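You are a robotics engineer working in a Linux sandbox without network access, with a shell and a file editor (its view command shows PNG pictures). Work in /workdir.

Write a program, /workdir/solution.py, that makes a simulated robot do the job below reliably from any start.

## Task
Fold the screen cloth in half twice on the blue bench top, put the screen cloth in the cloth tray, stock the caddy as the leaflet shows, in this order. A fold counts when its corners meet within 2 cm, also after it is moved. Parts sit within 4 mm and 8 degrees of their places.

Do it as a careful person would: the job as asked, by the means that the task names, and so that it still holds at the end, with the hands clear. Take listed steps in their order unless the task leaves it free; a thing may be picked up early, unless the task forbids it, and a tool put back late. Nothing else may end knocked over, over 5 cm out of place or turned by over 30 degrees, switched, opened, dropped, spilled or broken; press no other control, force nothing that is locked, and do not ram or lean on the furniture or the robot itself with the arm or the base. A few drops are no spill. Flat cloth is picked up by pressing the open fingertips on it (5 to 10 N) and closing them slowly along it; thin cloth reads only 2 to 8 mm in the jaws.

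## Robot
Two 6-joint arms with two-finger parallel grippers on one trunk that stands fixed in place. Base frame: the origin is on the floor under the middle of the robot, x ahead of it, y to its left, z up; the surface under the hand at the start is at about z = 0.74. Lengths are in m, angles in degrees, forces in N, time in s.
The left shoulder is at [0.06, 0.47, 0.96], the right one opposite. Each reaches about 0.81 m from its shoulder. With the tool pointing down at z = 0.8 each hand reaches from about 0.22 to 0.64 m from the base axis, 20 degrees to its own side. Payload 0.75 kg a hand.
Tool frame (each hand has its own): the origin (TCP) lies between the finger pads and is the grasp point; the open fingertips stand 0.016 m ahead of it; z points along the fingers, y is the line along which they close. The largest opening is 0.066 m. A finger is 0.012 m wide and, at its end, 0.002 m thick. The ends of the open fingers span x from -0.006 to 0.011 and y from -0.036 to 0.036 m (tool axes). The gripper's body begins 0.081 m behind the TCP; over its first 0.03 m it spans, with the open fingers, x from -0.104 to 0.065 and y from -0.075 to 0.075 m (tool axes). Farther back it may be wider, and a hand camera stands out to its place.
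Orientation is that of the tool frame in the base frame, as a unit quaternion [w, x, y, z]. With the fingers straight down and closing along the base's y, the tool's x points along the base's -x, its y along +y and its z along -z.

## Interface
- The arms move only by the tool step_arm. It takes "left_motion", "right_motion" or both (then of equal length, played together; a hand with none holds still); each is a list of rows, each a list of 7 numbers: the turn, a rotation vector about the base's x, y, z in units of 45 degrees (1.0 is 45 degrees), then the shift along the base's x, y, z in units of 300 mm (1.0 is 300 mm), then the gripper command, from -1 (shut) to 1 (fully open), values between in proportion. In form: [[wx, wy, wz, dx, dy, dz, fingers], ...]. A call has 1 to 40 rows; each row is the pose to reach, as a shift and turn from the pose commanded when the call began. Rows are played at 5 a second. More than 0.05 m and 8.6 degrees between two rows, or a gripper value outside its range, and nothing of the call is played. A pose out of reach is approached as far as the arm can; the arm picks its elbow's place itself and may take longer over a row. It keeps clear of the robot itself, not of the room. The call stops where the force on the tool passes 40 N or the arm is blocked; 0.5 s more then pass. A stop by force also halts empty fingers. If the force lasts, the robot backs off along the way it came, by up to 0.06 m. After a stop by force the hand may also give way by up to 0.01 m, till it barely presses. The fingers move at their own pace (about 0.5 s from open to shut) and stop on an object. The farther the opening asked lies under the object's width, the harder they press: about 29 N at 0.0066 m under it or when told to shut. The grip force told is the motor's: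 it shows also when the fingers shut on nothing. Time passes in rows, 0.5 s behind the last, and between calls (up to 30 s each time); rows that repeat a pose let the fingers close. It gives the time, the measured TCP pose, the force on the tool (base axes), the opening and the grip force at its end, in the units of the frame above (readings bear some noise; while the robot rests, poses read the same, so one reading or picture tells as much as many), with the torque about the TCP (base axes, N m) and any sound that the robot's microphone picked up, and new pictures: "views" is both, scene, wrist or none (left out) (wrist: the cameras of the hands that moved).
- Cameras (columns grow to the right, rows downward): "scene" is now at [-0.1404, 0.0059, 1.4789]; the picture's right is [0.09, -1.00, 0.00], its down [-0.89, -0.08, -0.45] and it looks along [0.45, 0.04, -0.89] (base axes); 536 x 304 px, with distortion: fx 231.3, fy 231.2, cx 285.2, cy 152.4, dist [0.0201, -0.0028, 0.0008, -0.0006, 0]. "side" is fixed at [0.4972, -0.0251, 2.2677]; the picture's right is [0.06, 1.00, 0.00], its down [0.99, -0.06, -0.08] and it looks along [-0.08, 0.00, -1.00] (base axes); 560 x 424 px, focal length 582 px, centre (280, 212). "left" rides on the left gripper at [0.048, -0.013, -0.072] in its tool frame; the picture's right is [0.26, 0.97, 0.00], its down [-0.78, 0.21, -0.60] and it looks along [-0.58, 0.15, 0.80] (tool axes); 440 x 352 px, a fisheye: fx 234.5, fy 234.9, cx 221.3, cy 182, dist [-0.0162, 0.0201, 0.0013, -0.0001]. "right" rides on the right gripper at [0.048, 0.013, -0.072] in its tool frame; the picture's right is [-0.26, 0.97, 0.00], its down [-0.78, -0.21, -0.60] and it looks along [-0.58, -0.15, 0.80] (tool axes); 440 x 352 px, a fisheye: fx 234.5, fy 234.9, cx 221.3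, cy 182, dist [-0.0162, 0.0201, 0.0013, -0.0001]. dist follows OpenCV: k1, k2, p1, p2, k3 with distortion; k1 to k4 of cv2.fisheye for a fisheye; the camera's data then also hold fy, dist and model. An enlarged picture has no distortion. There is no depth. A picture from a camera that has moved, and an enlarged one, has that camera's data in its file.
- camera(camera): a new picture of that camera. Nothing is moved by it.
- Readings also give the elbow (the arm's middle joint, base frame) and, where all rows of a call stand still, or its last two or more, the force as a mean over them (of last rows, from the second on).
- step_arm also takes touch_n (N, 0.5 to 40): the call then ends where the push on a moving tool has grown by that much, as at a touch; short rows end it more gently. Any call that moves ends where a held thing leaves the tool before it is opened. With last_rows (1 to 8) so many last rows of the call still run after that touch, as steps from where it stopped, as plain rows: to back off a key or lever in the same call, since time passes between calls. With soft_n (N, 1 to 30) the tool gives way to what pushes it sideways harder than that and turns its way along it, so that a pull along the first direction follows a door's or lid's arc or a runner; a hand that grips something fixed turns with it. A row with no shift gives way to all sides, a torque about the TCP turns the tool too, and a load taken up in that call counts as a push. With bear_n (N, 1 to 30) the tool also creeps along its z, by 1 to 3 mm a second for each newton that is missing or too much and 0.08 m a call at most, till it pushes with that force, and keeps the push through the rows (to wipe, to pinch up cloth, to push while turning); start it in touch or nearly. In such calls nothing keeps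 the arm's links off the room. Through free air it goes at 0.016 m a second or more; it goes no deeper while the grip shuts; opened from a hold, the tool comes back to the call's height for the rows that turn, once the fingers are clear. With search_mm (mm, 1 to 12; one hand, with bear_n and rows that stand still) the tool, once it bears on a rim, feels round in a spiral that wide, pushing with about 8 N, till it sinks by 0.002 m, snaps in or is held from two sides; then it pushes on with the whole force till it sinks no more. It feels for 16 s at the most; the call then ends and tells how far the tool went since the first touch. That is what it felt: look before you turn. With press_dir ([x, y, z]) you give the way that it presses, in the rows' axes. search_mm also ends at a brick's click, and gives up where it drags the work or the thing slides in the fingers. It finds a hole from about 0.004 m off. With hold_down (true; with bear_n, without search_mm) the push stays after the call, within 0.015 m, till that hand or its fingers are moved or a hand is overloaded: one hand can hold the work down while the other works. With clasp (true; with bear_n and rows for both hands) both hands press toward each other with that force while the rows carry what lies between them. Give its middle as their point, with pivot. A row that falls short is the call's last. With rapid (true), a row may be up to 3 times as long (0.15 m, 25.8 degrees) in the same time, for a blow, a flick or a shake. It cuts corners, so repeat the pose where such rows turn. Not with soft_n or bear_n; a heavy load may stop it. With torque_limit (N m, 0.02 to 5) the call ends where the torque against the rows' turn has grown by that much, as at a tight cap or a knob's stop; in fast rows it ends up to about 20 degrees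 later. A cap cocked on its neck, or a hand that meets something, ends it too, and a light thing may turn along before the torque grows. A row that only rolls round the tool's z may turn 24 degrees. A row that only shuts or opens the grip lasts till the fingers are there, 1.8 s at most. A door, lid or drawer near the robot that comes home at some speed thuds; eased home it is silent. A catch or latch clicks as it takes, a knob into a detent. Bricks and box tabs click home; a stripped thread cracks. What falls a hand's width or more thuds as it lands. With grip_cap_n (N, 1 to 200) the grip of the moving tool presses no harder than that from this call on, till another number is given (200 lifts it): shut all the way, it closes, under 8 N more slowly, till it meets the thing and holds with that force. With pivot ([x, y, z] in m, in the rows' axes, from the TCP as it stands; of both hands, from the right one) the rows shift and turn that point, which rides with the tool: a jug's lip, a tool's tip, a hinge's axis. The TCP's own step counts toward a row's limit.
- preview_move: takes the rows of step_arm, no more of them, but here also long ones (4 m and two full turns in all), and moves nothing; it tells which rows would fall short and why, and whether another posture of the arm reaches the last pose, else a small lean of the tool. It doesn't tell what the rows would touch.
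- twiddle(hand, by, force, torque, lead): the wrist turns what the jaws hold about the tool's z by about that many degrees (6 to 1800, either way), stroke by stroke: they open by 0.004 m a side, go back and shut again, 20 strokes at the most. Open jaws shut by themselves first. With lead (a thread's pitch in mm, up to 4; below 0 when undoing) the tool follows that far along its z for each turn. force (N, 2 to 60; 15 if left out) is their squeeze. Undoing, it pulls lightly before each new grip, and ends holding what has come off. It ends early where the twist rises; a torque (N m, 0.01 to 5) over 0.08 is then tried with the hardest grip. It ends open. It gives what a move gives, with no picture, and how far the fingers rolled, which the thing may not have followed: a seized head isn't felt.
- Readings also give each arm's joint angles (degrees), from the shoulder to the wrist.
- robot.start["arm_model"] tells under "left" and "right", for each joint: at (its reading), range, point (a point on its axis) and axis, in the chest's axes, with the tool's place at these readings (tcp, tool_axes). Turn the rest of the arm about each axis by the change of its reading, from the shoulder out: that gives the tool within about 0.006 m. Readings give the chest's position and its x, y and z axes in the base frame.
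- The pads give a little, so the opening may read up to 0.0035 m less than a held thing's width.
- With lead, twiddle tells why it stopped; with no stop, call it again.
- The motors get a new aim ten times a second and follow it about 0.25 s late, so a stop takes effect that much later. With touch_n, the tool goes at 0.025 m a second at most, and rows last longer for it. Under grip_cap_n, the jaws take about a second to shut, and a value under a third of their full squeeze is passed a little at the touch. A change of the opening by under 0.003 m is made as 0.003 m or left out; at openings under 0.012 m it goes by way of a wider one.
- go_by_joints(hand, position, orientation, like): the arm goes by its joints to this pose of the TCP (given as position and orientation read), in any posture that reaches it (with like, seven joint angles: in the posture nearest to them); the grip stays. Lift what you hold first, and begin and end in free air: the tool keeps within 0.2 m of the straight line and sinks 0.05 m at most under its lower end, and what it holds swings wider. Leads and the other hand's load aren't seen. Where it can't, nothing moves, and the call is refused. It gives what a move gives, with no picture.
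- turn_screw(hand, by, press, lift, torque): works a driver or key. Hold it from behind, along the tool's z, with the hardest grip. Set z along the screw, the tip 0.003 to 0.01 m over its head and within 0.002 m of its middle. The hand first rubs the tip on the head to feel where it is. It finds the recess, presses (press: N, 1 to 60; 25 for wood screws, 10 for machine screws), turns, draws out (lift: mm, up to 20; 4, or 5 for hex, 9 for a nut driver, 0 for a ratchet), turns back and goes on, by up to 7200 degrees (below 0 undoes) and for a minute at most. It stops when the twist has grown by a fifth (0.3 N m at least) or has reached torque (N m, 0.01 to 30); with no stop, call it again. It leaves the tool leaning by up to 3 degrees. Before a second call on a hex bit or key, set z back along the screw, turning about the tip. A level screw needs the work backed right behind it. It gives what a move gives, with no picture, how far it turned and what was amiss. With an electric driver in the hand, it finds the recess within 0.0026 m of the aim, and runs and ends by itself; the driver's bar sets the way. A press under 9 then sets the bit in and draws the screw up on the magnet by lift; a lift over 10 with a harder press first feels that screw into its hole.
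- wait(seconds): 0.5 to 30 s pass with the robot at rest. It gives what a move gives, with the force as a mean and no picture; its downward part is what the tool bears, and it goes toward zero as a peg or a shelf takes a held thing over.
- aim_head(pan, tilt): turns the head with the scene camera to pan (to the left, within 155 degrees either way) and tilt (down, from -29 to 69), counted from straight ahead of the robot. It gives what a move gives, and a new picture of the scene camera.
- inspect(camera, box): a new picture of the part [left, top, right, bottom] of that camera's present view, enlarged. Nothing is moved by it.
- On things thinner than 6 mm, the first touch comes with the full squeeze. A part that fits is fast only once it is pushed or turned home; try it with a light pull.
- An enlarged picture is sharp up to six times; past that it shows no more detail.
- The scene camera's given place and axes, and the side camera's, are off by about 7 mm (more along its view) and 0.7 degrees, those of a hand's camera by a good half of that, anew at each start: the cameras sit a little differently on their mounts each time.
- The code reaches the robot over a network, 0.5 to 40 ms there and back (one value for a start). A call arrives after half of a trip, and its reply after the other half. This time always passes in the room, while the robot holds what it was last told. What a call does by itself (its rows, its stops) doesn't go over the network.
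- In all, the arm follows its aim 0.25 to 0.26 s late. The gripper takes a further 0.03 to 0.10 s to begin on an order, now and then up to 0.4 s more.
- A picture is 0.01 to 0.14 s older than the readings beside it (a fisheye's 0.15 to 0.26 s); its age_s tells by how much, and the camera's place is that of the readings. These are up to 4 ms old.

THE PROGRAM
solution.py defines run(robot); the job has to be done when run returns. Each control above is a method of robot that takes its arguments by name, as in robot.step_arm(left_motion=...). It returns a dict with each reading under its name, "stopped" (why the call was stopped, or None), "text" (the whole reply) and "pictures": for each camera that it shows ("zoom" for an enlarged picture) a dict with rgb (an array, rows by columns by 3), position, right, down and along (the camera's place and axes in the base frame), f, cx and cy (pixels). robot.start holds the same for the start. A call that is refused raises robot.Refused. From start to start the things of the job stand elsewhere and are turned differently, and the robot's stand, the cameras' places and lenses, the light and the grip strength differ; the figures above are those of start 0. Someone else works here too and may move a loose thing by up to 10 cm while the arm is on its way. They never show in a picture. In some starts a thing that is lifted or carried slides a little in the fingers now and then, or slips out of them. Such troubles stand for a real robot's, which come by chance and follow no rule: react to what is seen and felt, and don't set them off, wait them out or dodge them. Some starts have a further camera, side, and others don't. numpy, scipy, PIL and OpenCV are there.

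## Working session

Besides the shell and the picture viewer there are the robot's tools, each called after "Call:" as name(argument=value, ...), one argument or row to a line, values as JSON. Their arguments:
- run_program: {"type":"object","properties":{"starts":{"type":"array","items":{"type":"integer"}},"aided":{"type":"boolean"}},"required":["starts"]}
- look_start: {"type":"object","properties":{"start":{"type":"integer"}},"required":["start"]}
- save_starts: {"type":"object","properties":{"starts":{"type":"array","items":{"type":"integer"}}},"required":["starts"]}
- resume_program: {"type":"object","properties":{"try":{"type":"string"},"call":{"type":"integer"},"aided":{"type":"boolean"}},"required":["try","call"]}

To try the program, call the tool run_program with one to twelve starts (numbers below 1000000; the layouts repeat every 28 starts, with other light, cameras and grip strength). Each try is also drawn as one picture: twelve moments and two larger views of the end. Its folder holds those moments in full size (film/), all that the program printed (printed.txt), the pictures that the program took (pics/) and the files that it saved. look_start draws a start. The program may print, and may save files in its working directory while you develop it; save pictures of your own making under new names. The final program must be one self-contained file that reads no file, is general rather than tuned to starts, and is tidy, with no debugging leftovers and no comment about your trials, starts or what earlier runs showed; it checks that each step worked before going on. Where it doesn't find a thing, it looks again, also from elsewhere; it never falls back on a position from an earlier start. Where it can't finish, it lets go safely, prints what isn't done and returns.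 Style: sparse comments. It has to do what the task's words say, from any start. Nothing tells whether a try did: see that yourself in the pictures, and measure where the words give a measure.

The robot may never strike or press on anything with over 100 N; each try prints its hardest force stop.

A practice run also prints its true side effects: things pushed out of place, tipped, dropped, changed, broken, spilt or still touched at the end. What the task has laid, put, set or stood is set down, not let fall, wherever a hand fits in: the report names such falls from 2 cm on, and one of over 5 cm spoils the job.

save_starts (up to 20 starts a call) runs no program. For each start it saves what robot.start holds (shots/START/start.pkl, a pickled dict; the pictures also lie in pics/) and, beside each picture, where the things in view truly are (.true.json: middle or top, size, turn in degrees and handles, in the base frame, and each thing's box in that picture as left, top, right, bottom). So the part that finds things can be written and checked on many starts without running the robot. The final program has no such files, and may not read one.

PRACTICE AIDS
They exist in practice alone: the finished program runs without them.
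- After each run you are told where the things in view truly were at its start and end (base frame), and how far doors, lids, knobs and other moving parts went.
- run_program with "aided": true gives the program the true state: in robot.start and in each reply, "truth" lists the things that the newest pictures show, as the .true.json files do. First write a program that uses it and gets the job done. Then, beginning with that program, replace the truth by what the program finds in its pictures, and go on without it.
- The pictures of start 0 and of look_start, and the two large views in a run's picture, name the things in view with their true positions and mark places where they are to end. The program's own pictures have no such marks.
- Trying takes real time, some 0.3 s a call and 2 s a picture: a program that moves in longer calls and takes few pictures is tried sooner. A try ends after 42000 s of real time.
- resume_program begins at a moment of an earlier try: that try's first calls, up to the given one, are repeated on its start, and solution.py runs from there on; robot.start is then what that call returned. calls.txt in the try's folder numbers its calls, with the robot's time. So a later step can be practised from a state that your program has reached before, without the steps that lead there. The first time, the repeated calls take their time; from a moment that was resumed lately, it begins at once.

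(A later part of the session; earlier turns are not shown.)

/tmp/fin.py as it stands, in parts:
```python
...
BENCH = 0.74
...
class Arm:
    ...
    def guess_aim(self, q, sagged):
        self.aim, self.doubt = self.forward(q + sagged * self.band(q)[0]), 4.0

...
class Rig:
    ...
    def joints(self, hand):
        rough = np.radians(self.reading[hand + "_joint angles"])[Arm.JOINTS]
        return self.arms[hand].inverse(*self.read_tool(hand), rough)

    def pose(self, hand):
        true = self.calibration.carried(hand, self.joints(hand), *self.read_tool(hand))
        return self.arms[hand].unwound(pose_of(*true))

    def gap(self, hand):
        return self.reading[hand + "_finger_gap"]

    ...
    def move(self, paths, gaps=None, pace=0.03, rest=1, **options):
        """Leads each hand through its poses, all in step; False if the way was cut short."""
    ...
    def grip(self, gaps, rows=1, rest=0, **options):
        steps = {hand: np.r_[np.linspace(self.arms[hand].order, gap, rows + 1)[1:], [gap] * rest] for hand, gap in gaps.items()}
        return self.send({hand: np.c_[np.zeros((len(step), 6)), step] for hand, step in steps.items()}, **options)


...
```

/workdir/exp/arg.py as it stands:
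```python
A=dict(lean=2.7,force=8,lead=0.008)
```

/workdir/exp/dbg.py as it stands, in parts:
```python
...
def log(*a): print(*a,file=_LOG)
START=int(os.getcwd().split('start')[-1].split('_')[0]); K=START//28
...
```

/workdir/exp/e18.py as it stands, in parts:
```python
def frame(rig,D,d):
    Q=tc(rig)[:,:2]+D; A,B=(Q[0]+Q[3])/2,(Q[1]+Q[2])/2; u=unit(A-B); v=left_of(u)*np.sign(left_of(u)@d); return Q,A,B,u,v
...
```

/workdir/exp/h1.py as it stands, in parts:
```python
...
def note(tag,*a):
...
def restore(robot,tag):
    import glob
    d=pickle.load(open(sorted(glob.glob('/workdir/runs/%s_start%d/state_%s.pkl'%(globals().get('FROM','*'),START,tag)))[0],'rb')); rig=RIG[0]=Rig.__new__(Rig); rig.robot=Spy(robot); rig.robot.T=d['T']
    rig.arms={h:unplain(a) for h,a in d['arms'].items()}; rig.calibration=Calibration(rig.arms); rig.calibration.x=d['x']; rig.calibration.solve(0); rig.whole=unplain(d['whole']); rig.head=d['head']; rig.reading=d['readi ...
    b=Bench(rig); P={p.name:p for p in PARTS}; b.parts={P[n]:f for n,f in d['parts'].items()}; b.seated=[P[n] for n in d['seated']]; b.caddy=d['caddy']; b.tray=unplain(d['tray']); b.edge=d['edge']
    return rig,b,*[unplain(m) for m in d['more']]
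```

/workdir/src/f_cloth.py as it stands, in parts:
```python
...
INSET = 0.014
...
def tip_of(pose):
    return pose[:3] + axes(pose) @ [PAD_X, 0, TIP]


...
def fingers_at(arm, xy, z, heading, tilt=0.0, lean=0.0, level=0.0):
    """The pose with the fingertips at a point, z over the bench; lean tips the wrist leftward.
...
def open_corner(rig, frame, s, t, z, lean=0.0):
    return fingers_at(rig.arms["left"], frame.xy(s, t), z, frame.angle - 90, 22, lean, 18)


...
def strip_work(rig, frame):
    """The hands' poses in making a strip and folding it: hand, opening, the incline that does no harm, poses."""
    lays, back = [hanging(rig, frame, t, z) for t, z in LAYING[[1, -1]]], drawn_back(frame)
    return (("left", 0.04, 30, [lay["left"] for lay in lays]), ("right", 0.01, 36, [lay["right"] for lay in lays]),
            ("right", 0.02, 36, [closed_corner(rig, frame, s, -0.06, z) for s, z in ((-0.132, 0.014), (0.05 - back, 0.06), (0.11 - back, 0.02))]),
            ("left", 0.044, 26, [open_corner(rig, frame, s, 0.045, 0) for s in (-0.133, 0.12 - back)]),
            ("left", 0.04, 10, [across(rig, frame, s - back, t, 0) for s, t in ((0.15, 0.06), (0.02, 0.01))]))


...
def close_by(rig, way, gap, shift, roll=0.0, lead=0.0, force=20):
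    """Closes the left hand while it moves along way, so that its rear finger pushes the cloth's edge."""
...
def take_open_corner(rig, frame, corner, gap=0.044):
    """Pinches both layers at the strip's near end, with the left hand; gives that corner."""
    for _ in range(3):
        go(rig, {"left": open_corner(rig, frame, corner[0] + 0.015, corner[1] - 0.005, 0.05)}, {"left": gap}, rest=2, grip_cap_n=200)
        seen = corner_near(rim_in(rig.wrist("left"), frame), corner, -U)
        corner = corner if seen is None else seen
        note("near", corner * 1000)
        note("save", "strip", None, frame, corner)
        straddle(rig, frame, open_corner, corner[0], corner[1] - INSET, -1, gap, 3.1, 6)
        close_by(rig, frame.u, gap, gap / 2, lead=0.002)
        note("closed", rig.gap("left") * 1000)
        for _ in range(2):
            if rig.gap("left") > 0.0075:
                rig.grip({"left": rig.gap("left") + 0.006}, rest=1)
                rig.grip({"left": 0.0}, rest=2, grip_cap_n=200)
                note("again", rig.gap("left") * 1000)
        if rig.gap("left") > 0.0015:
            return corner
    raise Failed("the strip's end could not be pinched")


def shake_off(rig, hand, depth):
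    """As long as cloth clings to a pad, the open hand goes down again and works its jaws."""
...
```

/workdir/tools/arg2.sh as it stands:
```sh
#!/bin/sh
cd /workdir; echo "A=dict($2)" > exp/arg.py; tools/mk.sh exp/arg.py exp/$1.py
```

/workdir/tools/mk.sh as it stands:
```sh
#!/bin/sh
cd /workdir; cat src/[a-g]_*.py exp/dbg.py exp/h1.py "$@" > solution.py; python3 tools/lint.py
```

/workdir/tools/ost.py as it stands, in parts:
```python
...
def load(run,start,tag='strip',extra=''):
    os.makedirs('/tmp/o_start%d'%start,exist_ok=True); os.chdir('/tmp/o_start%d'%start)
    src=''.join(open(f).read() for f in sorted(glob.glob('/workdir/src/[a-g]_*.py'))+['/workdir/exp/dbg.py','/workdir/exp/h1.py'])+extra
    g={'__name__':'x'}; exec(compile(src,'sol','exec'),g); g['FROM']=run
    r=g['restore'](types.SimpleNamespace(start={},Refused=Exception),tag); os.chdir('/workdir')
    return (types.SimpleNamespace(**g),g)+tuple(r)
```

```bash
cd /workdir && cat exp/dbg.py exp/h1.py exp/e55.py exp/e56.py exp/e57.py; cat tools/cs.sh
```

```text
import os,time,pickle
np.set_printoptions(precision=4,suppress=True,linewidth=200)
_LOG=open('log.txt','w',buffering=1)
def log(*a): print(*a,file=_LOG)
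START=int(os.getcwd().split('start')[-1].split('_')[0]); K=START//28
class Spy:
    def __init__(s,rb): s.rb=rb; s.start=rb.start; s.Refused=rb.Refused; s.T={t['name']:t for t in rb.start.get('truth',[])}; s.T0=dict(s.T); s.n=0
    def __getattr__(s,n):
        def f(**k):
            r=getattr(s.rb,n)(**k); s.n+=1
            for t in r.get('truth',[]) or []:
                o=s.T.get(t['name']); key='centre' if 'centre' in t else 'top'
                if o and key in t and t['name']!='screen cloth' and abs(o[key][2]-t[key][2])<0.002 and abs(t[key][2]-s.T0.get(t['name'],o)[key][2])<0.002 and np.hypot(*(np.array(o[key])-t[key])[:2])>0.008: log('MOVED call',s.n,t['name'],o[key],t[key])
                if o and t['name']=='screen cloth' and min(o['lies_open'],t['lies_open'])>0.95 and np.hypot(*(np.array(o[key])-t[key])[:2])>0.008: log('MOVED call',s.n,t['name'],o[key],t[key])
                s.T[t['name']]=t
            if r.get('stopped'): log('STOP call',s.n,r['stopped'])
            elif n=='step_arm' and any(w in r['text'] for w in('short','reach','could not','limit')): log('SHORT call',s.n,[l[max(0,max(l.find(w) for w in('short','reach','limit'))-100):][:200] for l in r['text'].split('\n') if any(w in l for w in('short','reach','could not','limit'))][0][-200:])
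            return r
        return f
def st(rig,tag,*hs):
    for h in hs or HANDS: log(tag,'#',rig.robot.n,h,rig.pose(h).round(3),'gap',rig.gap(h),'F',rig.reading[h+'_force'],rig.reading[h+'_grip_force'])
def tc(rig): return np.array(rig.robot.T['screen cloth']['own_corners'])

RIG=[None]; KEEP={}; NK=[0]
def keep(tag,v,**k):
    cv2.imwrite('s_%s.png'%tag,v.rgb[...,::-1].astype(np.uint8)); d=dict(v.__dict__); d['rgb']=v.rgb.astype(np.uint8); d['likeness']={}
    pickle.dump(dict(view=d,truth=dict(RIG[0].robot.T),**k),open('k_%s.pkl'%tag,'wb'))
_w=Rig.wrist; _z=Rig.zoom
def _wr(self,h,box=None):
    v=_w(self,h,box); keep('%03d%s'%(self.robot.n,h[0]),v); return v
def _zo(self,p):
    v=_z(self,p); keep('%03dz'%self.robot.n,v); return v
Rig.wrist=_wr; Rig.zoom=_zo
mm=lambda a:' '.join('(%s)'%' '.join('%.0f'%(1000*v) for v in r) for r in a)
SC=[None]
def world(rig):
    """truth -> calibrated frame, by the spread cloth"""
    v,T=SC[0]; C=corners_in(rig,v); C=np.array([C[norm(C-t).argmin()] for t in T]); ang,sh=rigid_fit(T,C)
    return lambda xy: spun(np.array(xy)[...,:2],ang)+sh
_sc=see_cloth
def see_cloth(rig):
    v=_sc(rig)
    if rig.robot.T['screen cloth']['lies_open']>0.95 or SC[0] is None: SC[0]=v,tc(rig)[:,:2]
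    return v
def fmt(a): return ' '.join('%.1f'%x if isinstance(x,float) else str(np.round(x,1)) if isinstance(x,np.ndarray) else str(x) for x in a)
def true_off(rig,p):
    t=rig.robot.T[p.name]; C=rig.robot.T['cleaning caddy']; return 'true %s z%.0f t%d'%(((t['centre'][:2]-spun(p.hole,C['yaw'])-C['centre'][:2])*1000).round(1),(t['foot_top_z'][0]-CADDY_TOP)*1000,t['tilt'])
def note(tag,*a):
    rig=RIG[0]; T=rig.robot.T; n='#%d'%rig.robot.n
    if tag=='tray': t=a[0].tray; log('N tray',n,t and ((t.origin-world(rig)(T['cloth tray inside']['top']))*1000).round(),a[0].edge)
    elif tag=='parts':
        to=world(rig); log('N parts',n,'caddy %.2f'%a[1],((a[0].caddy[:2]-to(T['cleaning caddy']['centre']))*1000).round(),' '.join('%.2f/%.0f'%(e,1000*norm(xy[:2]-to(T[p.name]['centre']))) for p,(xy,e) in a[2].items()))
    elif tag=='cloth':
        f=a[0]; rig.zoom(around(f.xy(0.0),0.2)); t=T['screen cloth']; Q=tc(rig)[[3,0,1,2]]; L=np.c_[f.local(world(rig)(Q)),Q[:,2]-0.741]
        ex=[(np.array([np.nan if y is None else y for y in x])*1000) if isinstance(x,(list,np.ndarray)) else x for x in a[2:]]
        if a[1] in('f1','take','far'): txt=mm([L[1]-L[0],L[2]-L[3]])+' c3,c2 '+mm(L[[0,3],:2])
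        else: txt=mm(L[1:]-L[0])+' max %.0f top %.0f c3 '%(1000*norm(Q[:,None]-Q).max(),t['top_z']*1000-740)+mm(L[:1])
        log('C',a[1],n,txt,fmt(ex))
    elif tag=='hang':
        f=a[0]; rig.zoom(around(f.xy(0.0),0.2)); Q=tc(rig)[[3,0,1,2]]; log('N hang',n,mm(np.c_[f.local(world(rig)(Q)),Q[:,2]-0.741]))
    elif tag=='save': save(*a)
    elif tag=='look': rig.wrist(a[0])
    elif tag=='FAILED': log('FAILED',n,*a)
    elif a and isinstance(a[0],Part): log('P',tag,n,fmt([('%.2f'%x if isinstance(x,float) else x) for x in a[1:]]),true_off(rig,a[0]) if tag in('over','left','trouble','slid','held') else '')
    else: log('N',tag,n,fmt(a))
_run=run
BN=[None]; _bi=Bench.__init__
def _binit(self,rig): _bi(self,rig); BN[0]=self
Bench.__init__=_binit
_ri=Rig.__init__
def _init(self,robot): _ri(self,robot); RIG[0]=self
Rig.__init__=_init
def run(robot):
    _run(Spy(robot)); rig=RIG[0]; rig.aim_head(0,50); rig.zoom(area((0.2,-0.6),(0.7,0.6))); T=rig.robot.T; Q=tc(rig); tr=T['cloth tray inside']['top']
    log('R cloth max %.0f xy %.0f off %s'%(1000*norm(Q[:,None]-Q).max(),1000*norm((Q[:,None]-Q)[...,:2]).max(),mm([np.array(T['screen cloth']['centre'])-tr])),'| parts',*['ok' if norm(T[p.name]['centre'][:2]-spun(p.hole,T['cleaning caddy']['yaw'])-T['cleaning caddy']['centre'][:2])<0.004 and T[p.name]['tilt']<8 and abs(T[p.name]['foot_top_z'][0]-0.745)<0.003 else true_off(rig,p) for p in PARTS])
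def plain(o):
    if isinstance(o,Part): return ('Part',o.name)
    if isinstance(o,(View,Frame,Arm)): return (type(o).__name__,{k:({} if k=='likeness' else v) for k,v in o.__dict__.items()})
    return ('raw',o)
def unplain(o):
    if o[0]=='Part': return [p for p in PARTS if p.name==o[1]][0]
    if o[0]=='raw': return o[1]
    x=globals()[o[0]].__new__(globals()[o[0]]); x.__dict__.update(o[1]); return x
def save(tag,b,*more):
    rig=RIG[0]; b=b or BN[0]; rig.grip({'left':rig.arms['left'].order}); log('SAVE',tag,rig.robot.n)
    pickle.dump(dict(x=rig.calibration.x,arms={h:plain(a) for h,a in rig.arms.items()},whole=plain(rig.whole),head=rig.head,reading={k:v for k,v in rig.reading.items() if k!='pictures'},T=rig.robot.T,sc=(plain(SC[0][0]),SC[0][1]),
      parts={p.name:f for p,f in b.parts.items()},seated=[p.name for p in b.seated],caddy=b.caddy,tray=plain(b.tray),edge=b.edge,more=[plain(m) for m in more]),open('state_%s.pkl'%tag,'wb'))
def restore(robot,tag):
    import glob
    d=pickle.load(open(sorted(glob.glob('/workdir/runs/%s_start%d/state_%s.pkl'%(globals().get('FROM','*'),START,tag)))[0],'rb')); rig=RIG[0]=Rig.__new__(Rig); rig.robot=Spy(robot); rig.robot.T=d['T']
    rig.arms={h:unplain(a) for h,a in d['arms'].items()}; rig.calibration=Calibration(rig.arms); rig.calibration.x=d['x']; rig.calibration.solve(0); rig.whole=unplain(d['whole']); rig.head=d['head']; rig.reading=d['reading']; SC[0]=unplain(d['sc'][0]),d['sc'][1]
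    b=Bench(rig); P={p.name:p for p in PARTS}; b.parts={P[n]:f for n,f in d['parts'].items()}; b.seated=[P[n] for n in d['seated']]; b.caddy=d['caddy']; b.tray=unplain(d['tray']); b.edge=d['edge']
    return rig,b,*[unplain(m) for m in d['more']]
FROM='113' if START<348 else '150'
RUN=int(os.getcwd().split('/')[-1].split('_')[0])
if 'v' in A: A=dict(A,**A['v'][((RUN-A['base'])//A.get('n',3))%len(A['v'])])
def tips(rig,tag):
    v=rig.wrist('left'); p=v.pixel(tip_of(rig.pose('left'))); h=75
    z=rig.wrist('left',[p[0]-h*1.25,p[1]-h*1.1,p[0]+h*1.25,p[1]+h*.9]); cv2.imwrite('t_%s.png'%tag,z.rgb[...,::-1].astype(np.uint8))
def run(robot):
    rig,bench,frame,corner=restore(robot,'strip'); gap=A.get('gap',0.044); inset=A.get('inset',0.014)
    held, back = frame.local(tip_of(rig.pose("right"))), drawn_back(frame)
    straddle(rig, frame, open_corner, corner[0], corner[1] - inset, -1, gap, A.get('lean',2.5), A.get('force',9),A.get('outside',0.005))
    note('cloth',frame,'f1'); s0=frame.local(tip_of(rig.pose('left')))
    close_by(rig, frame.u, gap, gap / 2, A.get('roll',0), A.get('lead',0.004))
    g=rig.gap('left')*1000
    if g>7.5: rig.grip({"left": rig.gap("left") + 0.006}, rest=1); rig.grip({"left": 0.0}, rest=2, grip_cap_n=200)
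    tips(rig,'c'); note('cloth',frame,'f1',g,rig.gap('left')*1000,frame.local(tip_of(rig.pose('left')))-s0)
    t, ahead = corner[1] - inset, frame.local(tip_of(rig.pose("left")))[0] - held[0]
    def both(s, z, ahead, aside=0.0):
        return {"left": open_corner(rig, frame, s + ahead, t + aside, z), "right": closed_corner(rig, frame, s, held[1] + 0.004 + aside, z)}
    together(rig, [both(held[0] + 0.005, 0.03, ahead)], pace=0.01, rest=2); note('cloth',frame,'f1')
    together(rig, [both(held[0] - back + 0.02, 0.06, ahead + A.get('more',0.004))], pace=0.01, rest=2)
    tips(rig,'l'); note('cloth',frame,'take',rig.gap('left')*1000)
FROM='113'
RUN=int(os.getcwd().split('/')[-1].split('_')[0])
if 'v' in A: A=dict(A,**A['v'][((RUN-A['base'])//A.get('n',3))%len(A['v'])])
def tips(rig,hand,tag):
    v=rig.wrist(hand); p=v.pixel(tip_of(rig.pose(hand))); h=95
    z=rig.wrist(hand,[max(0,p[0]-h*1.25),p[1]-h*1.1,p[0]+h*1.25,min(351,p[1]+h*.9)]); cv2.imwrite('t_%s.png'%tag,z.rgb[...,::-1].astype(np.uint8))
def fresh(rig,robot):
    rig.reading.update({k:v for k,v in robot.start.items() if k!='pictures'})
    for h,a in rig.arms.items(): a.guess_aim(rig.joints(h),1); a.order=rig.gap(h)
def run(robot):
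    rig,bench,frame,corner=restore(robot,'strip'); fresh(rig,robot)
    tips(rig,'right','0'); p=rig.pose('right'); q=rig.pose('left'); log(frame.local(tip_of(p)),tip_of(p)[2],rig.gap('right'),p)
    for k,z in enumerate((0.02,0.043,0.07)):
        rig.move({'right':raised(p,z),'left':raised(q,z)},pace=0.015); tips(rig,'right',str(k+1)); note('cloth',frame,'up')
    rig.grip({'right':0.05},rest=2); tips(rig,'right','4'); note('cloth',frame,'open')
    rig.move({'right':raised(p,0.1)},pace=0.015); tips(rig,'right','5'); note('cloth',frame,'up')
def run(robot):
    rig,bench,frame,corner=restore(robot,'strip'); fresh(rig,robot)
    p=rig.pose('right'); q=rig.pose('left'); rig.move({'left':raised(q,0.043)},pace=0.015)
    def stuck(tag):
        rig.move({'right':raised(p,0.04)},pace=0.015); tips(rig,'right',tag); note('cloth',frame,tag)
        if rig.robot.T['screen cloth']['top_z']<0.74+0.045: return False
        rig.move({'right':p},pace=0.01); return True
    for r in A['seq']:
        if r=='j':
            rig.push({'right':[[0,0,0,0,0,0.045,0.024]]*3},rapid=True)
        if r=='c':
            rig.grip({'right':0.004},rest=1); rig.grip({'right':0.024},rest=1)
        if r=='f':
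            rig.grip({'right':0.066},rest=1); rig.grip({'right':0.024},rest=1)
        if r=='d':
            rig.press({'right':raised(p,-0.012)},3)
        if r=='s':
            rig.push({'right':[[0,0,0,0,0,z,0.024] for z in (0.03,0,0.03,0,0.03,0)]},rapid=True)
        if r=='t':
            rig.move({'right':[p+[0,0,0.005,k,0,0] for k in (25,-25,0)]})
        if r=='u':
            rig.move({'right':[p+[*frame.u*0.025,0.002,0,0,0],p+[*frame.u*0.025,0.02,0,0,0]]},pace=0.006)
        if not stuck(r): break
FROM='113'
RUN=int(os.getcwd().split('/')[-1].split('_')[0])
if 'v' in A: A=dict(A,**A['v'][((RUN-A['base'])//A.get('n',3))%len(A['v'])])
def fresh(rig,robot):
    rig.reading.update({k:v for k,v in robot.start.items() if k!='pictures'})
    for h,a in rig.arms.items(): a.guess_aim(rig.joints(h),1); a.order=rig.gap(h)
def run(robot):
    rig,bench,frame,corner=restore(robot,'strip'); fresh(rig,robot); low=rig.pose('right')
    rig.move({h:rig.pose(h)+[*frame.u*0.004,0.043,0,0,0] for h in HANDS},pace=0.015); up=rig.pose('right')
    for r in A['seq']:
        if r.isupper(): rig.move({'right':low},pace=0.01)
        if r in 'fF': rig.grip({'right':0.0},rest=2,grip_cap_n=200); log('gap',rig.gap('right'))
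        if r in 'cC': rig.grip({'right':0.004},rest=1); log('gap',rig.gap('right'))
        rig.grip({'right':0.024},rest=1)
        if r.isupper(): rig.move({'right':up},pace=0.015)
        v=rig.wrist('right'); pads=[[[PAD_X,side*0.007,z] for z in np.linspace(-0.004,0.004,9)] for side in(-1,1)]
        c=sample(yellow(v.rgb).astype(np.float32),v.pixel(v.tool[0]+np.array(pads)@v.tool[1].T)).mean(1); note('cloth',frame,r,c/1000)
        if c.max()<0.5: break
#!/bin/sh
# compact cloth summary of a run
for d in /workdir/runs/$1_*; do echo "== ${d##*start} $(grep -E '^N (closed|again|cling)' $d/log.txt | sed 's/N //; s/#[0-9]* //' | tr '\n' ' ')"; grep -E "^(C (${2:-f1|take|f2|seen|drawn})|R|FAILED|MOVED|P trouble)" $d/log.txt | sed "s/'//g; s/  */ /g; s/\.\([] ]\)/\1/g; s/\[ /[/g; s/^C //; s/ top [0-9]*//; s/c3,c2 //" | cut -c1-${3:-125}; done
```

```bash
cd /workdir && python3 - <<'E'
import re
p='src/f_cloth.py'; s=open(p).read()
s=s.replace("corner[1] - INSET, -1, gap, 3.1, 6)\n        close_by(rig, frame.u, gap, gap / 2, lead=0.002)","corner[1] - INSET, -1, gap, 2.4, 9)\n        close_by(rig, frame.u, gap, gap / 2, lead=0.005)")
s=s.replace("for s, z in ((-0.132, 0.014), (0.05 - back, 0.06), (0.11 - back, 0.02))]),","for s, z in ((-0.132, 0.014), (-0.112 - back, 0.06), (0.05 - back, 0.06), (0.11 - back, 0.02))]),")
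s=s.replace("[open_corner(rig, frame, s, 0.045, 0) for s in (-0.133, 0.12 - back)]),","[open_corner(rig, frame, s, 0.045, z) for s, z in ((-0.133, 0), (-0.112 - back, 0.06), (0.12 - back, 0))]),")
open(p,'w').write(s)
E
grep -n "N cling" runs/150_*/log.txt | cut -c1-90; tools/cs.sh 150 'take|f2|first' 110 | grep -v '^R'; sed -n 86,96p runs/150_start358/calls.txt | cut -c1-150
```

```text
runs/150_start348/log.txt:16:N cling #77 [0. 0.]
runs/150_start349/log.txt:15:N cling #82 [0. 0.]
runs/150_start350/log.txt:22:N cling #98 [0. 0.]
runs/150_start351/log.txt:15:N cling #79 [0. 0.]
runs/150_start352/log.txt:15:N cling #81 [0. 0.]
runs/150_start353/log.txt:17:N cling #81 [0. 0.]
runs/150_start354/log.txt:22:N cling #96 [0. 0.]
runs/150_start355/log.txt:16:N cling #79 [0. 0.]
runs/150_start356/log.txt:15:N cling #76 [0. 0.]
runs/150_start357/log.txt:22:N cling #96 [0. 0.]
runs/150_start358/log.txt:22:N cling #94 [1. 0.]
runs/150_start358/log.txt:23:N cling #99 [0. 0.]
runs/150_start359/log.txt:22:N cling #97 [0. 0.]
== 348 closed 5.2 cling [0. 0.] 
take #67 (-7 22 -1) (-1 7 5) (121 67) (-126 64) 4.9 35.7
f2 #78 (-8 18 0) (-3 19 15) (-11 14 18) max 25 c3 (120 70 0) 
first #87 (-7 18 0) (1 20 11) (-9 15 16) max 24 c3 (120 70 0) [119.9 88.5] [-9.5 -5 ]
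first #120 (-9 16 0) (-2 20 10) (-17 17 14) max 28 c3 (76 62 4) [79.3 82.3] [-19 -3.5]
== 349 closed 5.7 cling [0. 0.] 
take #72 (-2 9 1) (-1 -0 6) (125 67) (-121 63) 4.3 24.5
f2 #83 (-1 9 1) (-2 8 18) (-6 3 20) max 21 c3 (125 67 0) 
first #93 (-1 9 1) (5 10 11) (-1 6 15) max 16 c3 (125 67 0) [128.7 77.1] [-4.7 -4.5]
first #124 (2 5 2) (2 6 11) (-10 5 16) max 20 c3 (76 66 4) [78.8 71 ] [-13.3 -1.5]
== 350 closed 6.9 cling [0. 0.] 
take #88 (-8 21 -1) (-1 5 4) (97 64) (-151 62) 4.6 60.3
f2 #99 (-7 16 -1) (2 15 13) (-7 11 13) max 20 c3 (96 65 1) 
first #113 (-7 16 -1) (6 15 9) (-6 13 11) max 19 c3 (96 65 1) [101.7 81.7] [-12.3 -3 ]
first #147 (-6 14 1) (2 15 10) (-15 14 11) max 23 c3 (72 66 4) [77.5 79.3] [-15.5 -1.5]
== 351 closed 7.3 cling [0. 0.] 
take #69 (-1 6 2) (-1 2 6) (112 70) (-132 64) 4.2 39.7
f2 #80 (-1 6 2) (-3 -1 19) (-10 0 21) max 23 c3 (112 70 0) 
first #92 (1 6 2) (6 1 12) (0 2 15) max 15 c3 (111 70 0) [116.6 76.7] [-6.5 -5.3]
first #124 (2 4 2) (4 -0 13) (-2 2 15) max 15 c3 (60 67 4) [64 72.3] [-6.8 -5 ]
== 352 closed 5.0 cling [0. 0.] 
take #71 (-8 19 -1) (-0 8 4) (112 64) (-135 59) 4.6 45.7
f2 #82 (-4 11 1) (8 10 15) (-1 6 17) max 20 c3 (112 65 0) 
first #93 (-4 11 1) (12 11 12) (1 7 15) max 20 c3 (112 65 0) [122.9 77.8] [-10.3 -5.8]
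first #127 (-1 8 1) (7 10 11) (-9 10 13) max 19 c3 (69 64 4) [75.3 73.5] [-15 -1.5]
P trouble #150 an arm was held up on its way true [-247.8 162.5] z-29 t0
== 353 closed 8.5 again 7.4 cling [0. 0.] 
take #71 (1 5 1) (-1 0 13) (119 53) (-132 65) 5.9 45.7
f2 #82 (1 5 2) (-2 0 18) (-7 1 21) max 22 c3 (119 53 0) 
first #93 (1 5 2) (2 1 11) (-1 1 15) max 15 c3 (119 54 0) [121.3 60.3] [-3.3 -5.3]
first #125 (3 2 2) (2 -1 11) (-8 3 16) max 18 c3 (77 68 4) [78.8 72.5] [-11 -2]
== 354 closed 6.2 cling [0. 0.] 
take #86 (-6 17 0) (0 6 4) (85 69) (-163 58) 4.1 68.7
f2 #97 (-6 17 0) (-3 15 18) (-9 8 18) max 24 c3 (84 70 0) 
first #108 (-7 17 0) (3 16 13) (-6 10 15) max 21 c3 (85 69 0) [87.9 86.7] [-10 -6.8]
first #140 (-5 16 0) (-1 19 13) (-17 19 15) max 30 c3 (77 60 4) [78.3 78.5] [-18.3 -1.8]
P trouble #211 an arm was held up on its way true [-162.4 -165.3] z89 t0
== 355 closed 3.9 cling [0. 0.] 
take #69 (-11 21 -1) (-1 3 3) (74 59) (-174 65) 3.9 85.3
f2 #80 (-9 15 0) (-2 13 17) (-7 12 14) max 22 c3 (74 62 0) 
first #91 (-9 15 0) (1 13 14) (-4 13 10) max 19 c3 (75 61 0) [75.9 77.8] [-6 -3.8]
first #123 (-8 14 1) (2 15 12) (-13 16 9) max 22 c3 (71 62 4) [74 77.3] [-14.5 -0.8]
== 356 closed 6.6 cling [0. 0.] 
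take #66 (-0 7 0) (-1 1 6) (110 65) (-133 67) 4.2 45.7
f2 #77 (-1 6 1) (-5 3 20) (-12 4 21) max 24 c3 (109 66 0) 
first #86 (-1 6 1) (2 6 14) (-4 6 16) max 18 c3 (109 66 0) [112.9 73 ] [-7 -1.5]
first #119 (3 4 1) (1 3 15) (-8 6 16) max 19 c3 (74 64 4) [76 70.5] [-12.5 -1 ]
== 357 closed 5.5 cling [0. 0.] 
take #86 (-1 12 -1) (-1 1 6) (63 71) (-183 62) 4.6 88.0
f2 #97 (-0 11 0) (-2 8 18) (-9 8 18) max 22 c3 (63 71 0) 
first #111 (-1 12 0) (4 9 13) (-6 9 14) max 18 c3 (64 71 0) [68 82.9] [-8.8 -3.5]
first #146 (2 7 1) (3 6 13) (-11 7 13) max 18 c3 (68 66 4) [72.8 75.3] [-13.8 -3 ]
== 358 closed 6.1 cling [1. 0.] cling [0. 0.] 
take #84 (-3 13 0) (-1 -0 0) (133 53) (-119 66) 5.3 26.9
f2 #100 (2 8 1) (5 4 18) (8 -7 22) max 27 c3 (132 53 0) 
first #112 (2 8 2) (6 4 18) (9 -6 22) max 26 c3 (132 53 0) [142.3 61.7] [-3 -22.8]
first #182 (-0 10 1) (28 12 7) (10 22 5) max 31 c3 (35 77 4) [71.8 100.5] [-21.8 -0.5]
== 359 closed 3.2 cling [0. 0.] 
take #87 (-6 16 -1) (0 -11 10) (71 60) (-182 67) 3.2 90.0
f2 #98 (-3 13 0) (-6 4 15) (-8 10 18) max 22 c3 (70 64 0) 
first #108 (-3 13 0) (2 10 13) (-2 14 15) max 20 c3 (70 64 0) [77.1 76.3] [-8.8 -1.5]
first #140 (-1 10 0) (0 8 13) (-14 14 13) max 24 c3 (70 64 4) [76 77.5] [-20.3 0 ]
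P trouble #307 the inspection torch does not go into its hole true [-1.8 0.5] z9 t0
86 152.9 s step_arm
87 152.9 s camera
88 153.0 s inspect
89 155.6 s step_arm
90 156.7 s step_arm
91 158.3 s step_arm
92 159.8 s step_arm
93 161.6 s step_arm
94 161.6 s camera
95 163.4 s step_arm
96 165.4 s step_arm
```

```bash
cd /workdir && cat > exp/e58.py <<'E'
FROM='113' if START<348 else '150'
RUN=int(os.getcwd().split('/')[-1].split('_')[0])
if 'v' in A: A=dict(A,**A['v'][((RUN-A['base'])//A.get('n',3))%len(A['v'])])
def fresh(rig,robot):
    rig.reading.update({k:v for k,v in robot.start.items() if k!='pictures'})
    for h,a in rig.arms.items(): a.guess_aim(rig.joints(h),1); a.order=min(rig.gap(h),0.0) if rig.gap(h)<0.01 else rig.gap(h)
def run(robot):
    rig,bench,frame,corner=restore(robot,'strip'); fresh(rig,robot); L,R=rig.pose('left'),rig.pose('right'); log(A.get('m'),R[3:],rig.gap('right'))
    def sh(p,s,z,t=0): return p+[*(frame.u*s+frame.v*t),z,0,0,0]
    for s,z,pace in ((0.015,0,0.004),(0.035,0,0.006),(0.039,0.043,0.015)):
        rig.move({'left':sh(L,s,z)},{'left':0.03},pace=pace,grip_cap_n=200)
    note('cloth',frame,'left')
    m=A.get('m','')
    if 'u' in m:
        tip=tip_of(R); R=fingers_at(rig.arms['right'],tip[:2],tip[2]-BENCH,frame.angle,lean=-8); rig.move({'right':R},pace=0.006)
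    rig.grip({'right':0.024},rows=3,rest=1,grip_cap_n=200)
    if 'c' in m:
        for g in (0.004,0.024): rig.grip({'right':g},rest=1)
    note('cloth',frame,'open')
    rig.move({'right':sh(R,0,0.043)},pace=0.012)
    note('cloth',frame,'up')
    shake_off(rig,'right',0.043)
    note('cloth',frame,'f2')
E
tools/arg2.sh e58 "base=161,n=2,v=[dict(m=''),dict(m='c'),dict(m='u')]"; ls runs | tail -2; python3 -c "
import pickle
d=pickle.load(open('runs/150_start356/state_tray.pkl','rb')); print(d['T']['screen cloth'])"
```

```text
159_start343
160_start339
{'name': 'screen cloth', 'centre': [0.382, 0.375, 0.748], 'corners': [[0.453, 0.305, 0.746], [0.45, 0.455, 0.751], [0.304, 0.447, 0.755], [0.304, 0.304, 0.745]], 'top_z': 0.761, 'own_corners': [[0.453, 0.305, 0.746], [0.452, 0.307, 0.76], [0.455, 0.316, 0.761], [0.449, 0.308, 0.745]], 'lies_open': 0.26}
```

Call:
resume_program(
  try="113_start337",
  call=75,
  aided=true,
)

```text
start 337: the program ran to its end; ended at 154 s after 24 calls; force stops 0; side effects: none; picture: runs/161_start337/film.png
truly, at the start (base frame, m): screen cloth middle [0.454, 0.068, 0.741], its own corners [[0.282, 0.191, 0.741], [0.33, -0.103, 0.741], [0.624, -0.05, 0.742], [0.576, 0.234, 0.741]], 100% lying open; blue bench top top [0.585, 0.025, 0.74], turned -90.0 degrees; cloth tray inside top [0.435, 0.36, 0.744], turned -90.0 degrees; cleaning caddy middle [0.59, -0.249, 0.754], turned -90.0 degrees; solvent bottle middle [0.393, -0.485, 0.793], turned -72.0 degrees; screen spray middle [0.276, -0.143, 0.794], turned -8.0 degrees; finger cot tube middle [0.443, -0.18, 0.775], turned 6.0 degrees; air blower middle [0.414, -0.249, 0.794], turned -133.0 degrees; swab tube middle [0.472, -0.348, 0.783], turned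 159.0 degrees; lens brush middle [0.32, -0.318, 0.78], turned 58.0 degrees; inspection torch middle [0.305, -0.407, 0.782], turned 4.0 degrees; sticker tub middle [0.323, -0.252, 0.769], turned -159.0 degrees; cloth tray middle [0.435, 0.36, 0.752], turned -90.0 degrees
truly, at the end (base frame, m): screen cloth middle [0.471, 0.094, 0.745], its own corners [[0.537, 0.166, 0.743], [0.551, 0.155, 0.754], [0.525, 0.163, 0.76], [0.534, 0.163, 0.741]], 24% lying open; blue bench top top [0.585, 0.025, 0.74], turned -90.0 degrees; cloth tray inside top [0.435, 0.36, 0.744], turned -90.0 degrees; cleaning caddy middle [0.59, -0.249, 0.754], turned -90.0 degrees; solvent bottle middle [0.393, -0.485, 0.793], turned -72.0 degrees; screen spray middle [0.276, -0.143, 0.794], turned -8.0 degrees; finger cot tube middle [0.443, -0.18, 0.775], turned 6.0 degrees; air blower middle [0.414, -0.249, 0.794], turned -133.0 degrees; swab tube middle [0.472, -0.348, 0.783], turned 159.0 degrees; lens brush middle [0.32, -0.318, 0.78], turned 58.0 degrees; inspection torch middle [0.305, -0.407, 0.782], turned 4.0 degrees; sticker tub middle [0.323, -0.252, 0.769], turned -159.0 degrees; cloth tray middle [0.435, 0.36, 0.752], turned -90.0 degrees; pack of surface wipes middle [0.855, 0.225, 0.766], turned -93.0 degrees; leaflet middle [0.777, -0.223, 0.873], turned -90.0 degrees
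```

Call:
resume_program(
  try="150_start358",
  call=90,
  aided=true,
)

```text
start 358: the program ran to its end; ended at 187 s after 24 calls; force stops 0; side effects: none; picture: runs/162_start358/film.png
truly, at the start (base frame, m): screen cloth middle [0.412, 0.011, 0.741], its own corners [[0.261, 0.159, 0.741], [0.263, -0.139, 0.741], [0.562, -0.132, 0.742], [0.558, 0.157, 0.741]], 99% lying open; blue bench top top [0.585, -0.025, 0.74], turned -90.0 degrees; cloth tray inside top [0.435, 0.31, 0.744], turned -90.0 degrees; cleaning caddy middle [0.577, -0.285, 0.754], turned -97.0 degrees; solvent bottle middle [0.511, -0.472, 0.793], turned 170.0 degrees; screen spray middle [0.366, -0.189, 0.794], turned -3.0 degrees; finger cot tube middle [0.316, -0.332, 0.775], turned 171.0 degrees; air blower middle [0.382, -0.336, 0.794], turned 148.0 degrees; swab tube middle [0.463, -0.348, 0.783], turned 85.0 degrees; lens brush middle [0.313, -0.475, 0.78], turned 7.0 degrees; inspection torch middle [0.297, -0.263, 0.782], turned -175.0 degrees; sticker tub middle [0.367, -0.267, 0.769], turned 161.0 degrees; cloth tray middle [0.435, 0.31, 0.752], turned -90.0 degrees
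truly, at the end (base frame, m): screen cloth middle [0.481, 0.051, 0.745], its own corners [[0.563, 0.117, 0.742], [0.568, 0.09, 0.758], [0.515, 0.111, 0.762], [0.561, 0.108, 0.741]], 27% lying open; blue bench top top [0.585, -0.025, 0.74], turned -90.0 degrees; cloth tray inside top [0.435, 0.31, 0.744], turned -90.0 degrees; cleaning caddy middle [0.577, -0.285, 0.754], turned -97.0 degrees; solvent bottle middle [0.511, -0.472, 0.793], turned 170.0 degrees; screen spray middle [0.421, -0.423, 0.794], turned -38.0 degrees; finger cot tube middle [0.316, -0.332, 0.775], turned 171.0 degrees; air blower middle [0.382, -0.336, 0.794], turned 148.0 degrees; swab tube middle [0.463, -0.348, 0.783], turned 85.0 degrees; lens brush middle [0.313, -0.475, 0.78], turned 7.0 degrees; inspection torch middle [0.297, -0.263, 0.782], turned -175.0 degrees; sticker tub middle [0.367, -0.267, 0.769], turned 161.0 degrees; cloth tray middle [0.435, 0.31, 0.752], turned -90.0 degrees; pack of surface wipes middle [0.855, 0.175, 0.766], turned -93.0 degrees; leaflet middle [0.811, -0.232, 0.873], turned -87.0 degrees; box of nitrile gloves middle [0.845, 0.445, 0.773], turned -88.0 degrees
```

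Call:
resume_program(
  try="113_start337",
  call=75,
  aided=true,
)

```text
start 337: the program ran to its end; ended at 163 s after 26 calls; force stops 0; side effects: none; picture: runs/163_start337/film.png
truly, at the start (base frame, m): screen cloth middle [0.454, 0.068, 0.741], its own corners [[0.282, 0.191, 0.741], [0.33, -0.103, 0.741], [0.624, -0.05, 0.742], [0.576, 0.234, 0.741]], 100% lying open; blue bench top top [0.585, 0.025, 0.74], turned -90.0 degrees; cloth tray inside top [0.435, 0.36, 0.744], turned -90.0 degrees; cleaning caddy middle [0.59, -0.249, 0.754], turned -90.0 degrees; solvent bottle middle [0.393, -0.485, 0.793], turned -72.0 degrees; screen spray middle [0.276, -0.143, 0.794], turned -8.0 degrees; finger cot tube middle [0.443, -0.18, 0.775], turned 6.0 degrees; air blower middle [0.414, -0.249, 0.794], turned -133.0 degrees; swab tube middle [0.472, -0.348, 0.783], turned 159.0 degrees; lens brush middle [0.32, -0.318, 0.78], turned 58.0 degrees; inspection torch middle [0.305, -0.407, 0.782], turned 4.0 degrees; sticker tub middle [0.323, -0.252, 0.769], turned -159.0 degrees; cloth tray middle [0.435, 0.36, 0.752], turned -90.0 degrees
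truly, at the end (base frame, m): screen cloth middle [0.469, 0.094, 0.745], its own corners [[0.535, 0.166, 0.742], [0.547, 0.154, 0.756], [0.521, 0.164, 0.76], [0.533, 0.163, 0.741]], 23% lying open; blue bench top top [0.585, 0.025, 0.74], turned -90.0 degrees; cloth tray inside top [0.435, 0.36, 0.744], turned -90.0 degrees; cleaning caddy middle [0.59, -0.249, 0.754], turned -90.0 degrees; solvent bottle middle [0.393, -0.485, 0.793], turned -72.0 degrees; screen spray middle [0.276, -0.143, 0.794], turned -8.0 degrees; finger cot tube middle [0.443, -0.18, 0.775], turned 6.0 degrees; air blower middle [0.414, -0.249, 0.794], turned -133.0 degrees; swab tube middle [0.472, -0.348, 0.783], turned 159.0 degrees; lens brush middle [0.32, -0.318, 0.78], turned 58.0 degrees; inspection torch middle [0.305, -0.407, 0.782], turned 4.0 degrees; sticker tub middle [0.323, -0.252, 0.769], turned -159.0 degrees; cloth tray middle [0.435, 0.36, 0.752], turned -90.0 degrees; pack of surface wipes middle [0.855, 0.225, 0.766], turned -93.0 degrees; leaflet middle [0.777, -0.223, 0.873], turned -90.0 degrees
```

Call:
resume_program(
  try="150_start358",
  call=90,
  aided=true,
)

```text
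start 358: the program ran to its end; ended at 189 s after 26 calls; force stops 0; side effects: none; picture: runs/164_start358/film.png
truly, at the start (base frame, m): screen cloth middle [0.412, 0.011, 0.741], its own corners [[0.261, 0.159, 0.741], [0.263, -0.139, 0.741], [0.562, -0.132, 0.742], [0.558, 0.157, 0.741]], 99% lying open; blue bench top top [0.585, -0.025, 0.74], turned -90.0 degrees; cloth tray inside top [0.435, 0.31, 0.744], turned -90.0 degrees; cleaning caddy middle [0.577, -0.285, 0.754], turned -97.0 degrees; solvent bottle middle [0.511, -0.472, 0.793], turned 170.0 degrees; screen spray middle [0.366, -0.189, 0.794], turned -3.0 degrees; finger cot tube middle [0.316, -0.332, 0.775], turned 171.0 degrees; air blower middle [0.382, -0.336, 0.794], turned 148.0 degrees; swab tube middle [0.463, -0.348, 0.783], turned 85.0 degrees; lens brush middle [0.313, -0.475, 0.78], turned 7.0 degrees; inspection torch middle [0.297, -0.263, 0.782], turned -175.0 degrees; sticker tub middle [0.367, -0.267, 0.769], turned 161.0 degrees; cloth tray middle [0.435, 0.31, 0.752], turned -90.0 degrees
truly, at the end (base frame, m): screen cloth middle [0.481, 0.048, 0.745], its own corners [[0.563, 0.112, 0.742], [0.567, 0.092, 0.757], [0.509, 0.111, 0.758], [0.561, 0.103, 0.741]], 26% lying open; blue bench top top [0.585, -0.025, 0.74], turned -90.0 degrees; cloth tray inside top [0.435, 0.31, 0.744], turned -90.0 degrees; cleaning caddy middle [0.577, -0.285, 0.754], turned -97.0 degrees; solvent bottle middle [0.511, -0.472, 0.793], turned 170.0 degrees; screen spray middle [0.421, -0.423, 0.794], turned -38.0 degrees; finger cot tube middle [0.316, -0.332, 0.775], turned 171.0 degrees; air blower middle [0.382, -0.336, 0.794], turned 148.0 degrees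; swab tube middle [0.463, -0.348, 0.783], turned 85.0 degrees; lens brush middle [0.313, -0.475, 0.78], turned 7.0 degrees; inspection torch middle [0.297, -0.263, 0.782], turned -175.0 degrees; sticker tub middle [0.367, -0.267, 0.769], turned 161.0 degrees; cloth tray middle [0.435, 0.31, 0.752], turned -90.0 degrees; pack of surface wipes middle [0.855, 0.175, 0.766], turned -93.0 degrees; leaflet middle [0.811, -0.232, 0.873], turned -87.0 degrees
```

Call:
resume_program(
  try="113_start337",
  call=75,
  aided=true,
)

```text
start 337: the program ran to its end; ended at 138 s after 11 calls; force stops 0; side effects: none; picture: runs/165_start337/film.png
truly, at the start (base frame, m): screen cloth middle [0.454, 0.068, 0.741], its own corners [[0.282, 0.191, 0.741], [0.33, -0.103, 0.741], [0.624, -0.05, 0.742], [0.576, 0.234, 0.741]], 100% lying open; blue bench top top [0.585, 0.025, 0.74], turned -90.0 degrees; cloth tray inside top [0.435, 0.36, 0.744], turned -90.0 degrees; cleaning caddy middle [0.59, -0.249, 0.754], turned -90.0 degrees; solvent bottle middle [0.393, -0.485, 0.793], turned -72.0 degrees; screen spray middle [0.276, -0.143, 0.794], turned -8.0 degrees; finger cot tube middle [0.443, -0.18, 0.775], turned 6.0 degrees; air blower middle [0.414, -0.249, 0.794], turned -133.0 degrees; swab tube middle [0.472, -0.348, 0.783], turned 159.0 degrees; lens brush middle [0.32, -0.318, 0.78], turned 58.0 degrees; inspection torch middle [0.305, -0.407, 0.782], turned 4.0 degrees; sticker tub middle [0.323, -0.252, 0.769], turned -159.0 degrees; cloth tray middle [0.435, 0.36, 0.752], turned -90.0 degrees
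truly, at the end (base frame, m): screen cloth middle [0.467, 0.094, 0.745], its own corners [[0.538, 0.164, 0.743], [0.501, 0.158, 0.773], [0.5, 0.159, 0.751], [0.534, 0.161, 0.741]], 23% lying open; blue bench top top [0.585, 0.025, 0.74], turned -90.0 degrees; cloth tray inside top [0.435, 0.36, 0.744], turned -90.0 degrees; cleaning caddy middle [0.59, -0.249, 0.754], turned -90.0 degrees; solvent bottle middle [0.393, -0.485, 0.793], turned -72.0 degrees; screen spray middle [0.276, -0.143, 0.794], turned -8.0 degrees; finger cot tube middle [0.443, -0.18, 0.775], turned 6.0 degrees; air blower middle [0.414, -0.249, 0.794], turned -133.0 degrees; swab tube middle [0.472, -0.348, 0.783], turned 159.0 degrees; lens brush middle [0.32, -0.318, 0.78], turned 58.0 degrees; inspection torch middle [0.305, -0.407, 0.782], turned 4.0 degrees; sticker tub middle [0.323, -0.252, 0.769], turned -159.0 degrees; cloth tray middle [0.435, 0.36, 0.752], turned -90.0 degrees; pack of surface wipes middle [0.855, 0.225, 0.766], turned -93.0 degrees; leaflet middle [0.777, -0.223, 0.873], turned -90.0 degrees
```

Call:
resume_program(
  try="150_start358",
  call=90,
  aided=true,
)

```text
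start 358: the program ran to its end; ended at 189 s after 25 calls; force stops 0; side effects: none; picture: runs/166_start358/film.png
truly, at the start (base frame, m): screen cloth middle [0.412, 0.011, 0.741], its own corners [[0.261, 0.159, 0.741], [0.263, -0.139, 0.741], [0.562, -0.132, 0.742], [0.558, 0.157, 0.741]], 99% lying open; blue bench top top [0.585, -0.025, 0.74], turned -90.0 degrees; cloth tray inside top [0.435, 0.31, 0.744], turned -90.0 degrees; cleaning caddy middle [0.577, -0.285, 0.754], turned -97.0 degrees; solvent bottle middle [0.511, -0.472, 0.793], turned 170.0 degrees; screen spray middle [0.366, -0.189, 0.794], turned -3.0 degrees; finger cot tube middle [0.316, -0.332, 0.775], turned 171.0 degrees; air blower middle [0.382, -0.336, 0.794], turned 148.0 degrees; swab tube middle [0.463, -0.348, 0.783], turned 85.0 degrees; lens brush middle [0.313, -0.475, 0.78], turned 7.0 degrees; inspection torch middle [0.297, -0.263, 0.782], turned -175.0 degrees; sticker tub middle [0.367, -0.267, 0.769], turned 161.0 degrees; cloth tray middle [0.435, 0.31, 0.752], turned -90.0 degrees
truly, at the end (base frame, m): screen cloth middle [0.48, 0.047, 0.745], its own corners [[0.564, 0.108, 0.742], [0.568, 0.088, 0.757], [0.523, 0.104, 0.766], [0.561, 0.1, 0.741]], 26% lying open; blue bench top top [0.585, -0.025, 0.74], turned -90.0 degrees; cloth tray inside top [0.435, 0.31, 0.744], turned -90.0 degrees; cleaning caddy middle [0.577, -0.285, 0.754], turned -97.0 degrees; solvent bottle middle [0.511, -0.472, 0.793], turned 170.0 degrees; screen spray middle [0.421, -0.423, 0.794], turned -38.0 degrees; finger cot tube middle [0.316, -0.332, 0.775], turned 171.0 degrees; air blower middle [0.382, -0.336, 0.794], turned 148.0 degrees; swab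 tube middle [0.463, -0.348, 0.783], turned 85.0 degrees; lens brush middle [0.313, -0.475, 0.78], turned 7.0 degrees; inspection torch middle [0.297, -0.263, 0.782], turned -175.0 degrees; sticker tub middle [0.367, -0.267, 0.769], turned 161.0 degrees; cloth tray middle [0.435, 0.31, 0.752], turned -90.0 degrees; pack of surface wipes middle [0.855, 0.175, 0.766], turned -93.0 degrees; leaflet middle [0.811, -0.232, 0.873], turned -87.0 degrees
```

```bash
cd /workdir && for r in 161 162 163 164 165 166; do echo == $r; cut -c1-110 runs/${r}_*/log.txt; done
```

```text
== 161
 [ 4.198   3.6286 29.4886] 0.0024
C left #3 (4 3 2) (-30 -2 33) (-37 -0 9) max 47 top 34 c3 (119 48 0) 
C open #5 (3 3 2) (10 -11 22) (-31 -1 13) max 44 top 26 c3 (119 48 0) 
C up #7 (3 3 1) (17 -11 13) (-19 -1 17) max 38 top 29 c3 (119 48 0) 
N cling #9 [1. 1.]
N cling #14 [1. 1.]
N cling #19 [1. 1.]
STOP call 21 stopped in row 2 (right hand): the held thing left the tool; the commanded pose is now the measur
C f2 #23 (3 3 2) (16 -9 13) (-9 1 19) max 28 top 29 c3 (119 50 0) 
== 162
 [-3.1139 -0.1936 25.8751] 0.0023
C left #3 (0 14 0) (-45 13 28) (-57 11 21) max 61 top 30 c3 (146 45 1) 
C open #5 (1 10 1) (-21 7 26) (-54 9 17) max 57 top 27 c3 (146 45 0) 
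C up #7 (2 9 2) (2 -6 17) (-48 1 10) max 52 top 56 c3 (146 45 0) 
N cling #9 [1. 1.]
N cling #14 [1. 1.]
N cling #19 [1. 1.]
STOP call 21 stopped in row 2 (right hand): the held thing left the tool; the commanded pose is now the measur
C f2 #23 (1 9 1) (8 -18 17) (-46 0 21) max 57 top 28 c3 (145 54 0) 
== 163
c [ 4.198   3.6286 29.4886] 0.0024
C left #3 (3 3 2) (-24 -5 34) (-36 -1 9) max 43 top 35 c3 (118 49 0) 
C open #7 (3 3 2) (13 -12 16) (-19 0 15) max 34 top 27 c3 (118 49 0) 
C up #9 (3 3 2) (14 -12 15) (-15 -1 18) max 31 top 28 c3 (118 49 0) 
N cling #11 [1. 1.]
STOP call 13 stopped in row 2 (right hand): the held thing left the tool; the commanded pose is now the measur
N cling #16 [1.  0.7]
N cling #21 [1. 1.]
C f2 #25 (2 3 1) (13 -10 15) (-12 2 19) max 28 top 28 c3 (118 50 0) 
== 164
c [-3.1139 -0.1936 25.8751] 0.0023
C left #3 (-1 13 0) (-46 12 28) (-57 10 22) max 62 top 30 c3 (146 46 1) 
C open #7 (1 9 1) (-14 3 26) (-54 8 16) max 57 top 29 c3 (146 46 0) 
C up #9 (2 8 2) (2 -7 17) (-50 1 9) max 54 top 57 c3 (146 46 0) 
N cling #11 [1. 1.]
N cling #16 [1. 1.]
N cling #21 [1. 1.]
C f2 #25 (1 9 1) (7 -11 16) (-52 5 17) max 61 top 33 c3 (146 49 0) 
== 165
u [ 4.198   3.6286 29.4886] 0.0024
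C left #3 (4 3 2) (-28 -3 34) (-36 -0 9) max 46 top 35 c3 (119 48 0) 
C open #6 (4 3 2) (-35 -0 31) (-35 1 9) max 49 top 32 c3 (119 48 0) 
C up #8 (4 3 2) (-33 -1 32) (-34 0 10) max 48 top 33 c3 (119 48 0) 
N cling #10 [0.7 0.3]
C f2 #10 (4 3 2) (-33 -1 32) (-34 0 10) max 48 top 33 c3 (119 48 0) 
== 166
u [-3.1139 -0.1936 25.8751] 0.0023
C left #3 (-1 13 0) (-46 12 28) (-57 10 22) max 62 top 30 c3 (146 46 1) 
C open #6 (3 8 1) (-40 10 27) (-60 6 14) max 63 top 29 c3 (146 46 0) 
C up #8 (3 8 2) (3 -4 17) (-60 0 7) max 64 top 67 c3 (146 46 0) 
N cling #10 [1. 1.]
N cling #15 [1. 1.]
N cling #20 [1. 1.]
C f2 #24 (3 8 1) (8 -12 16) (-38 2 25) max 49 top 30 c3 (146 46 0) 
```

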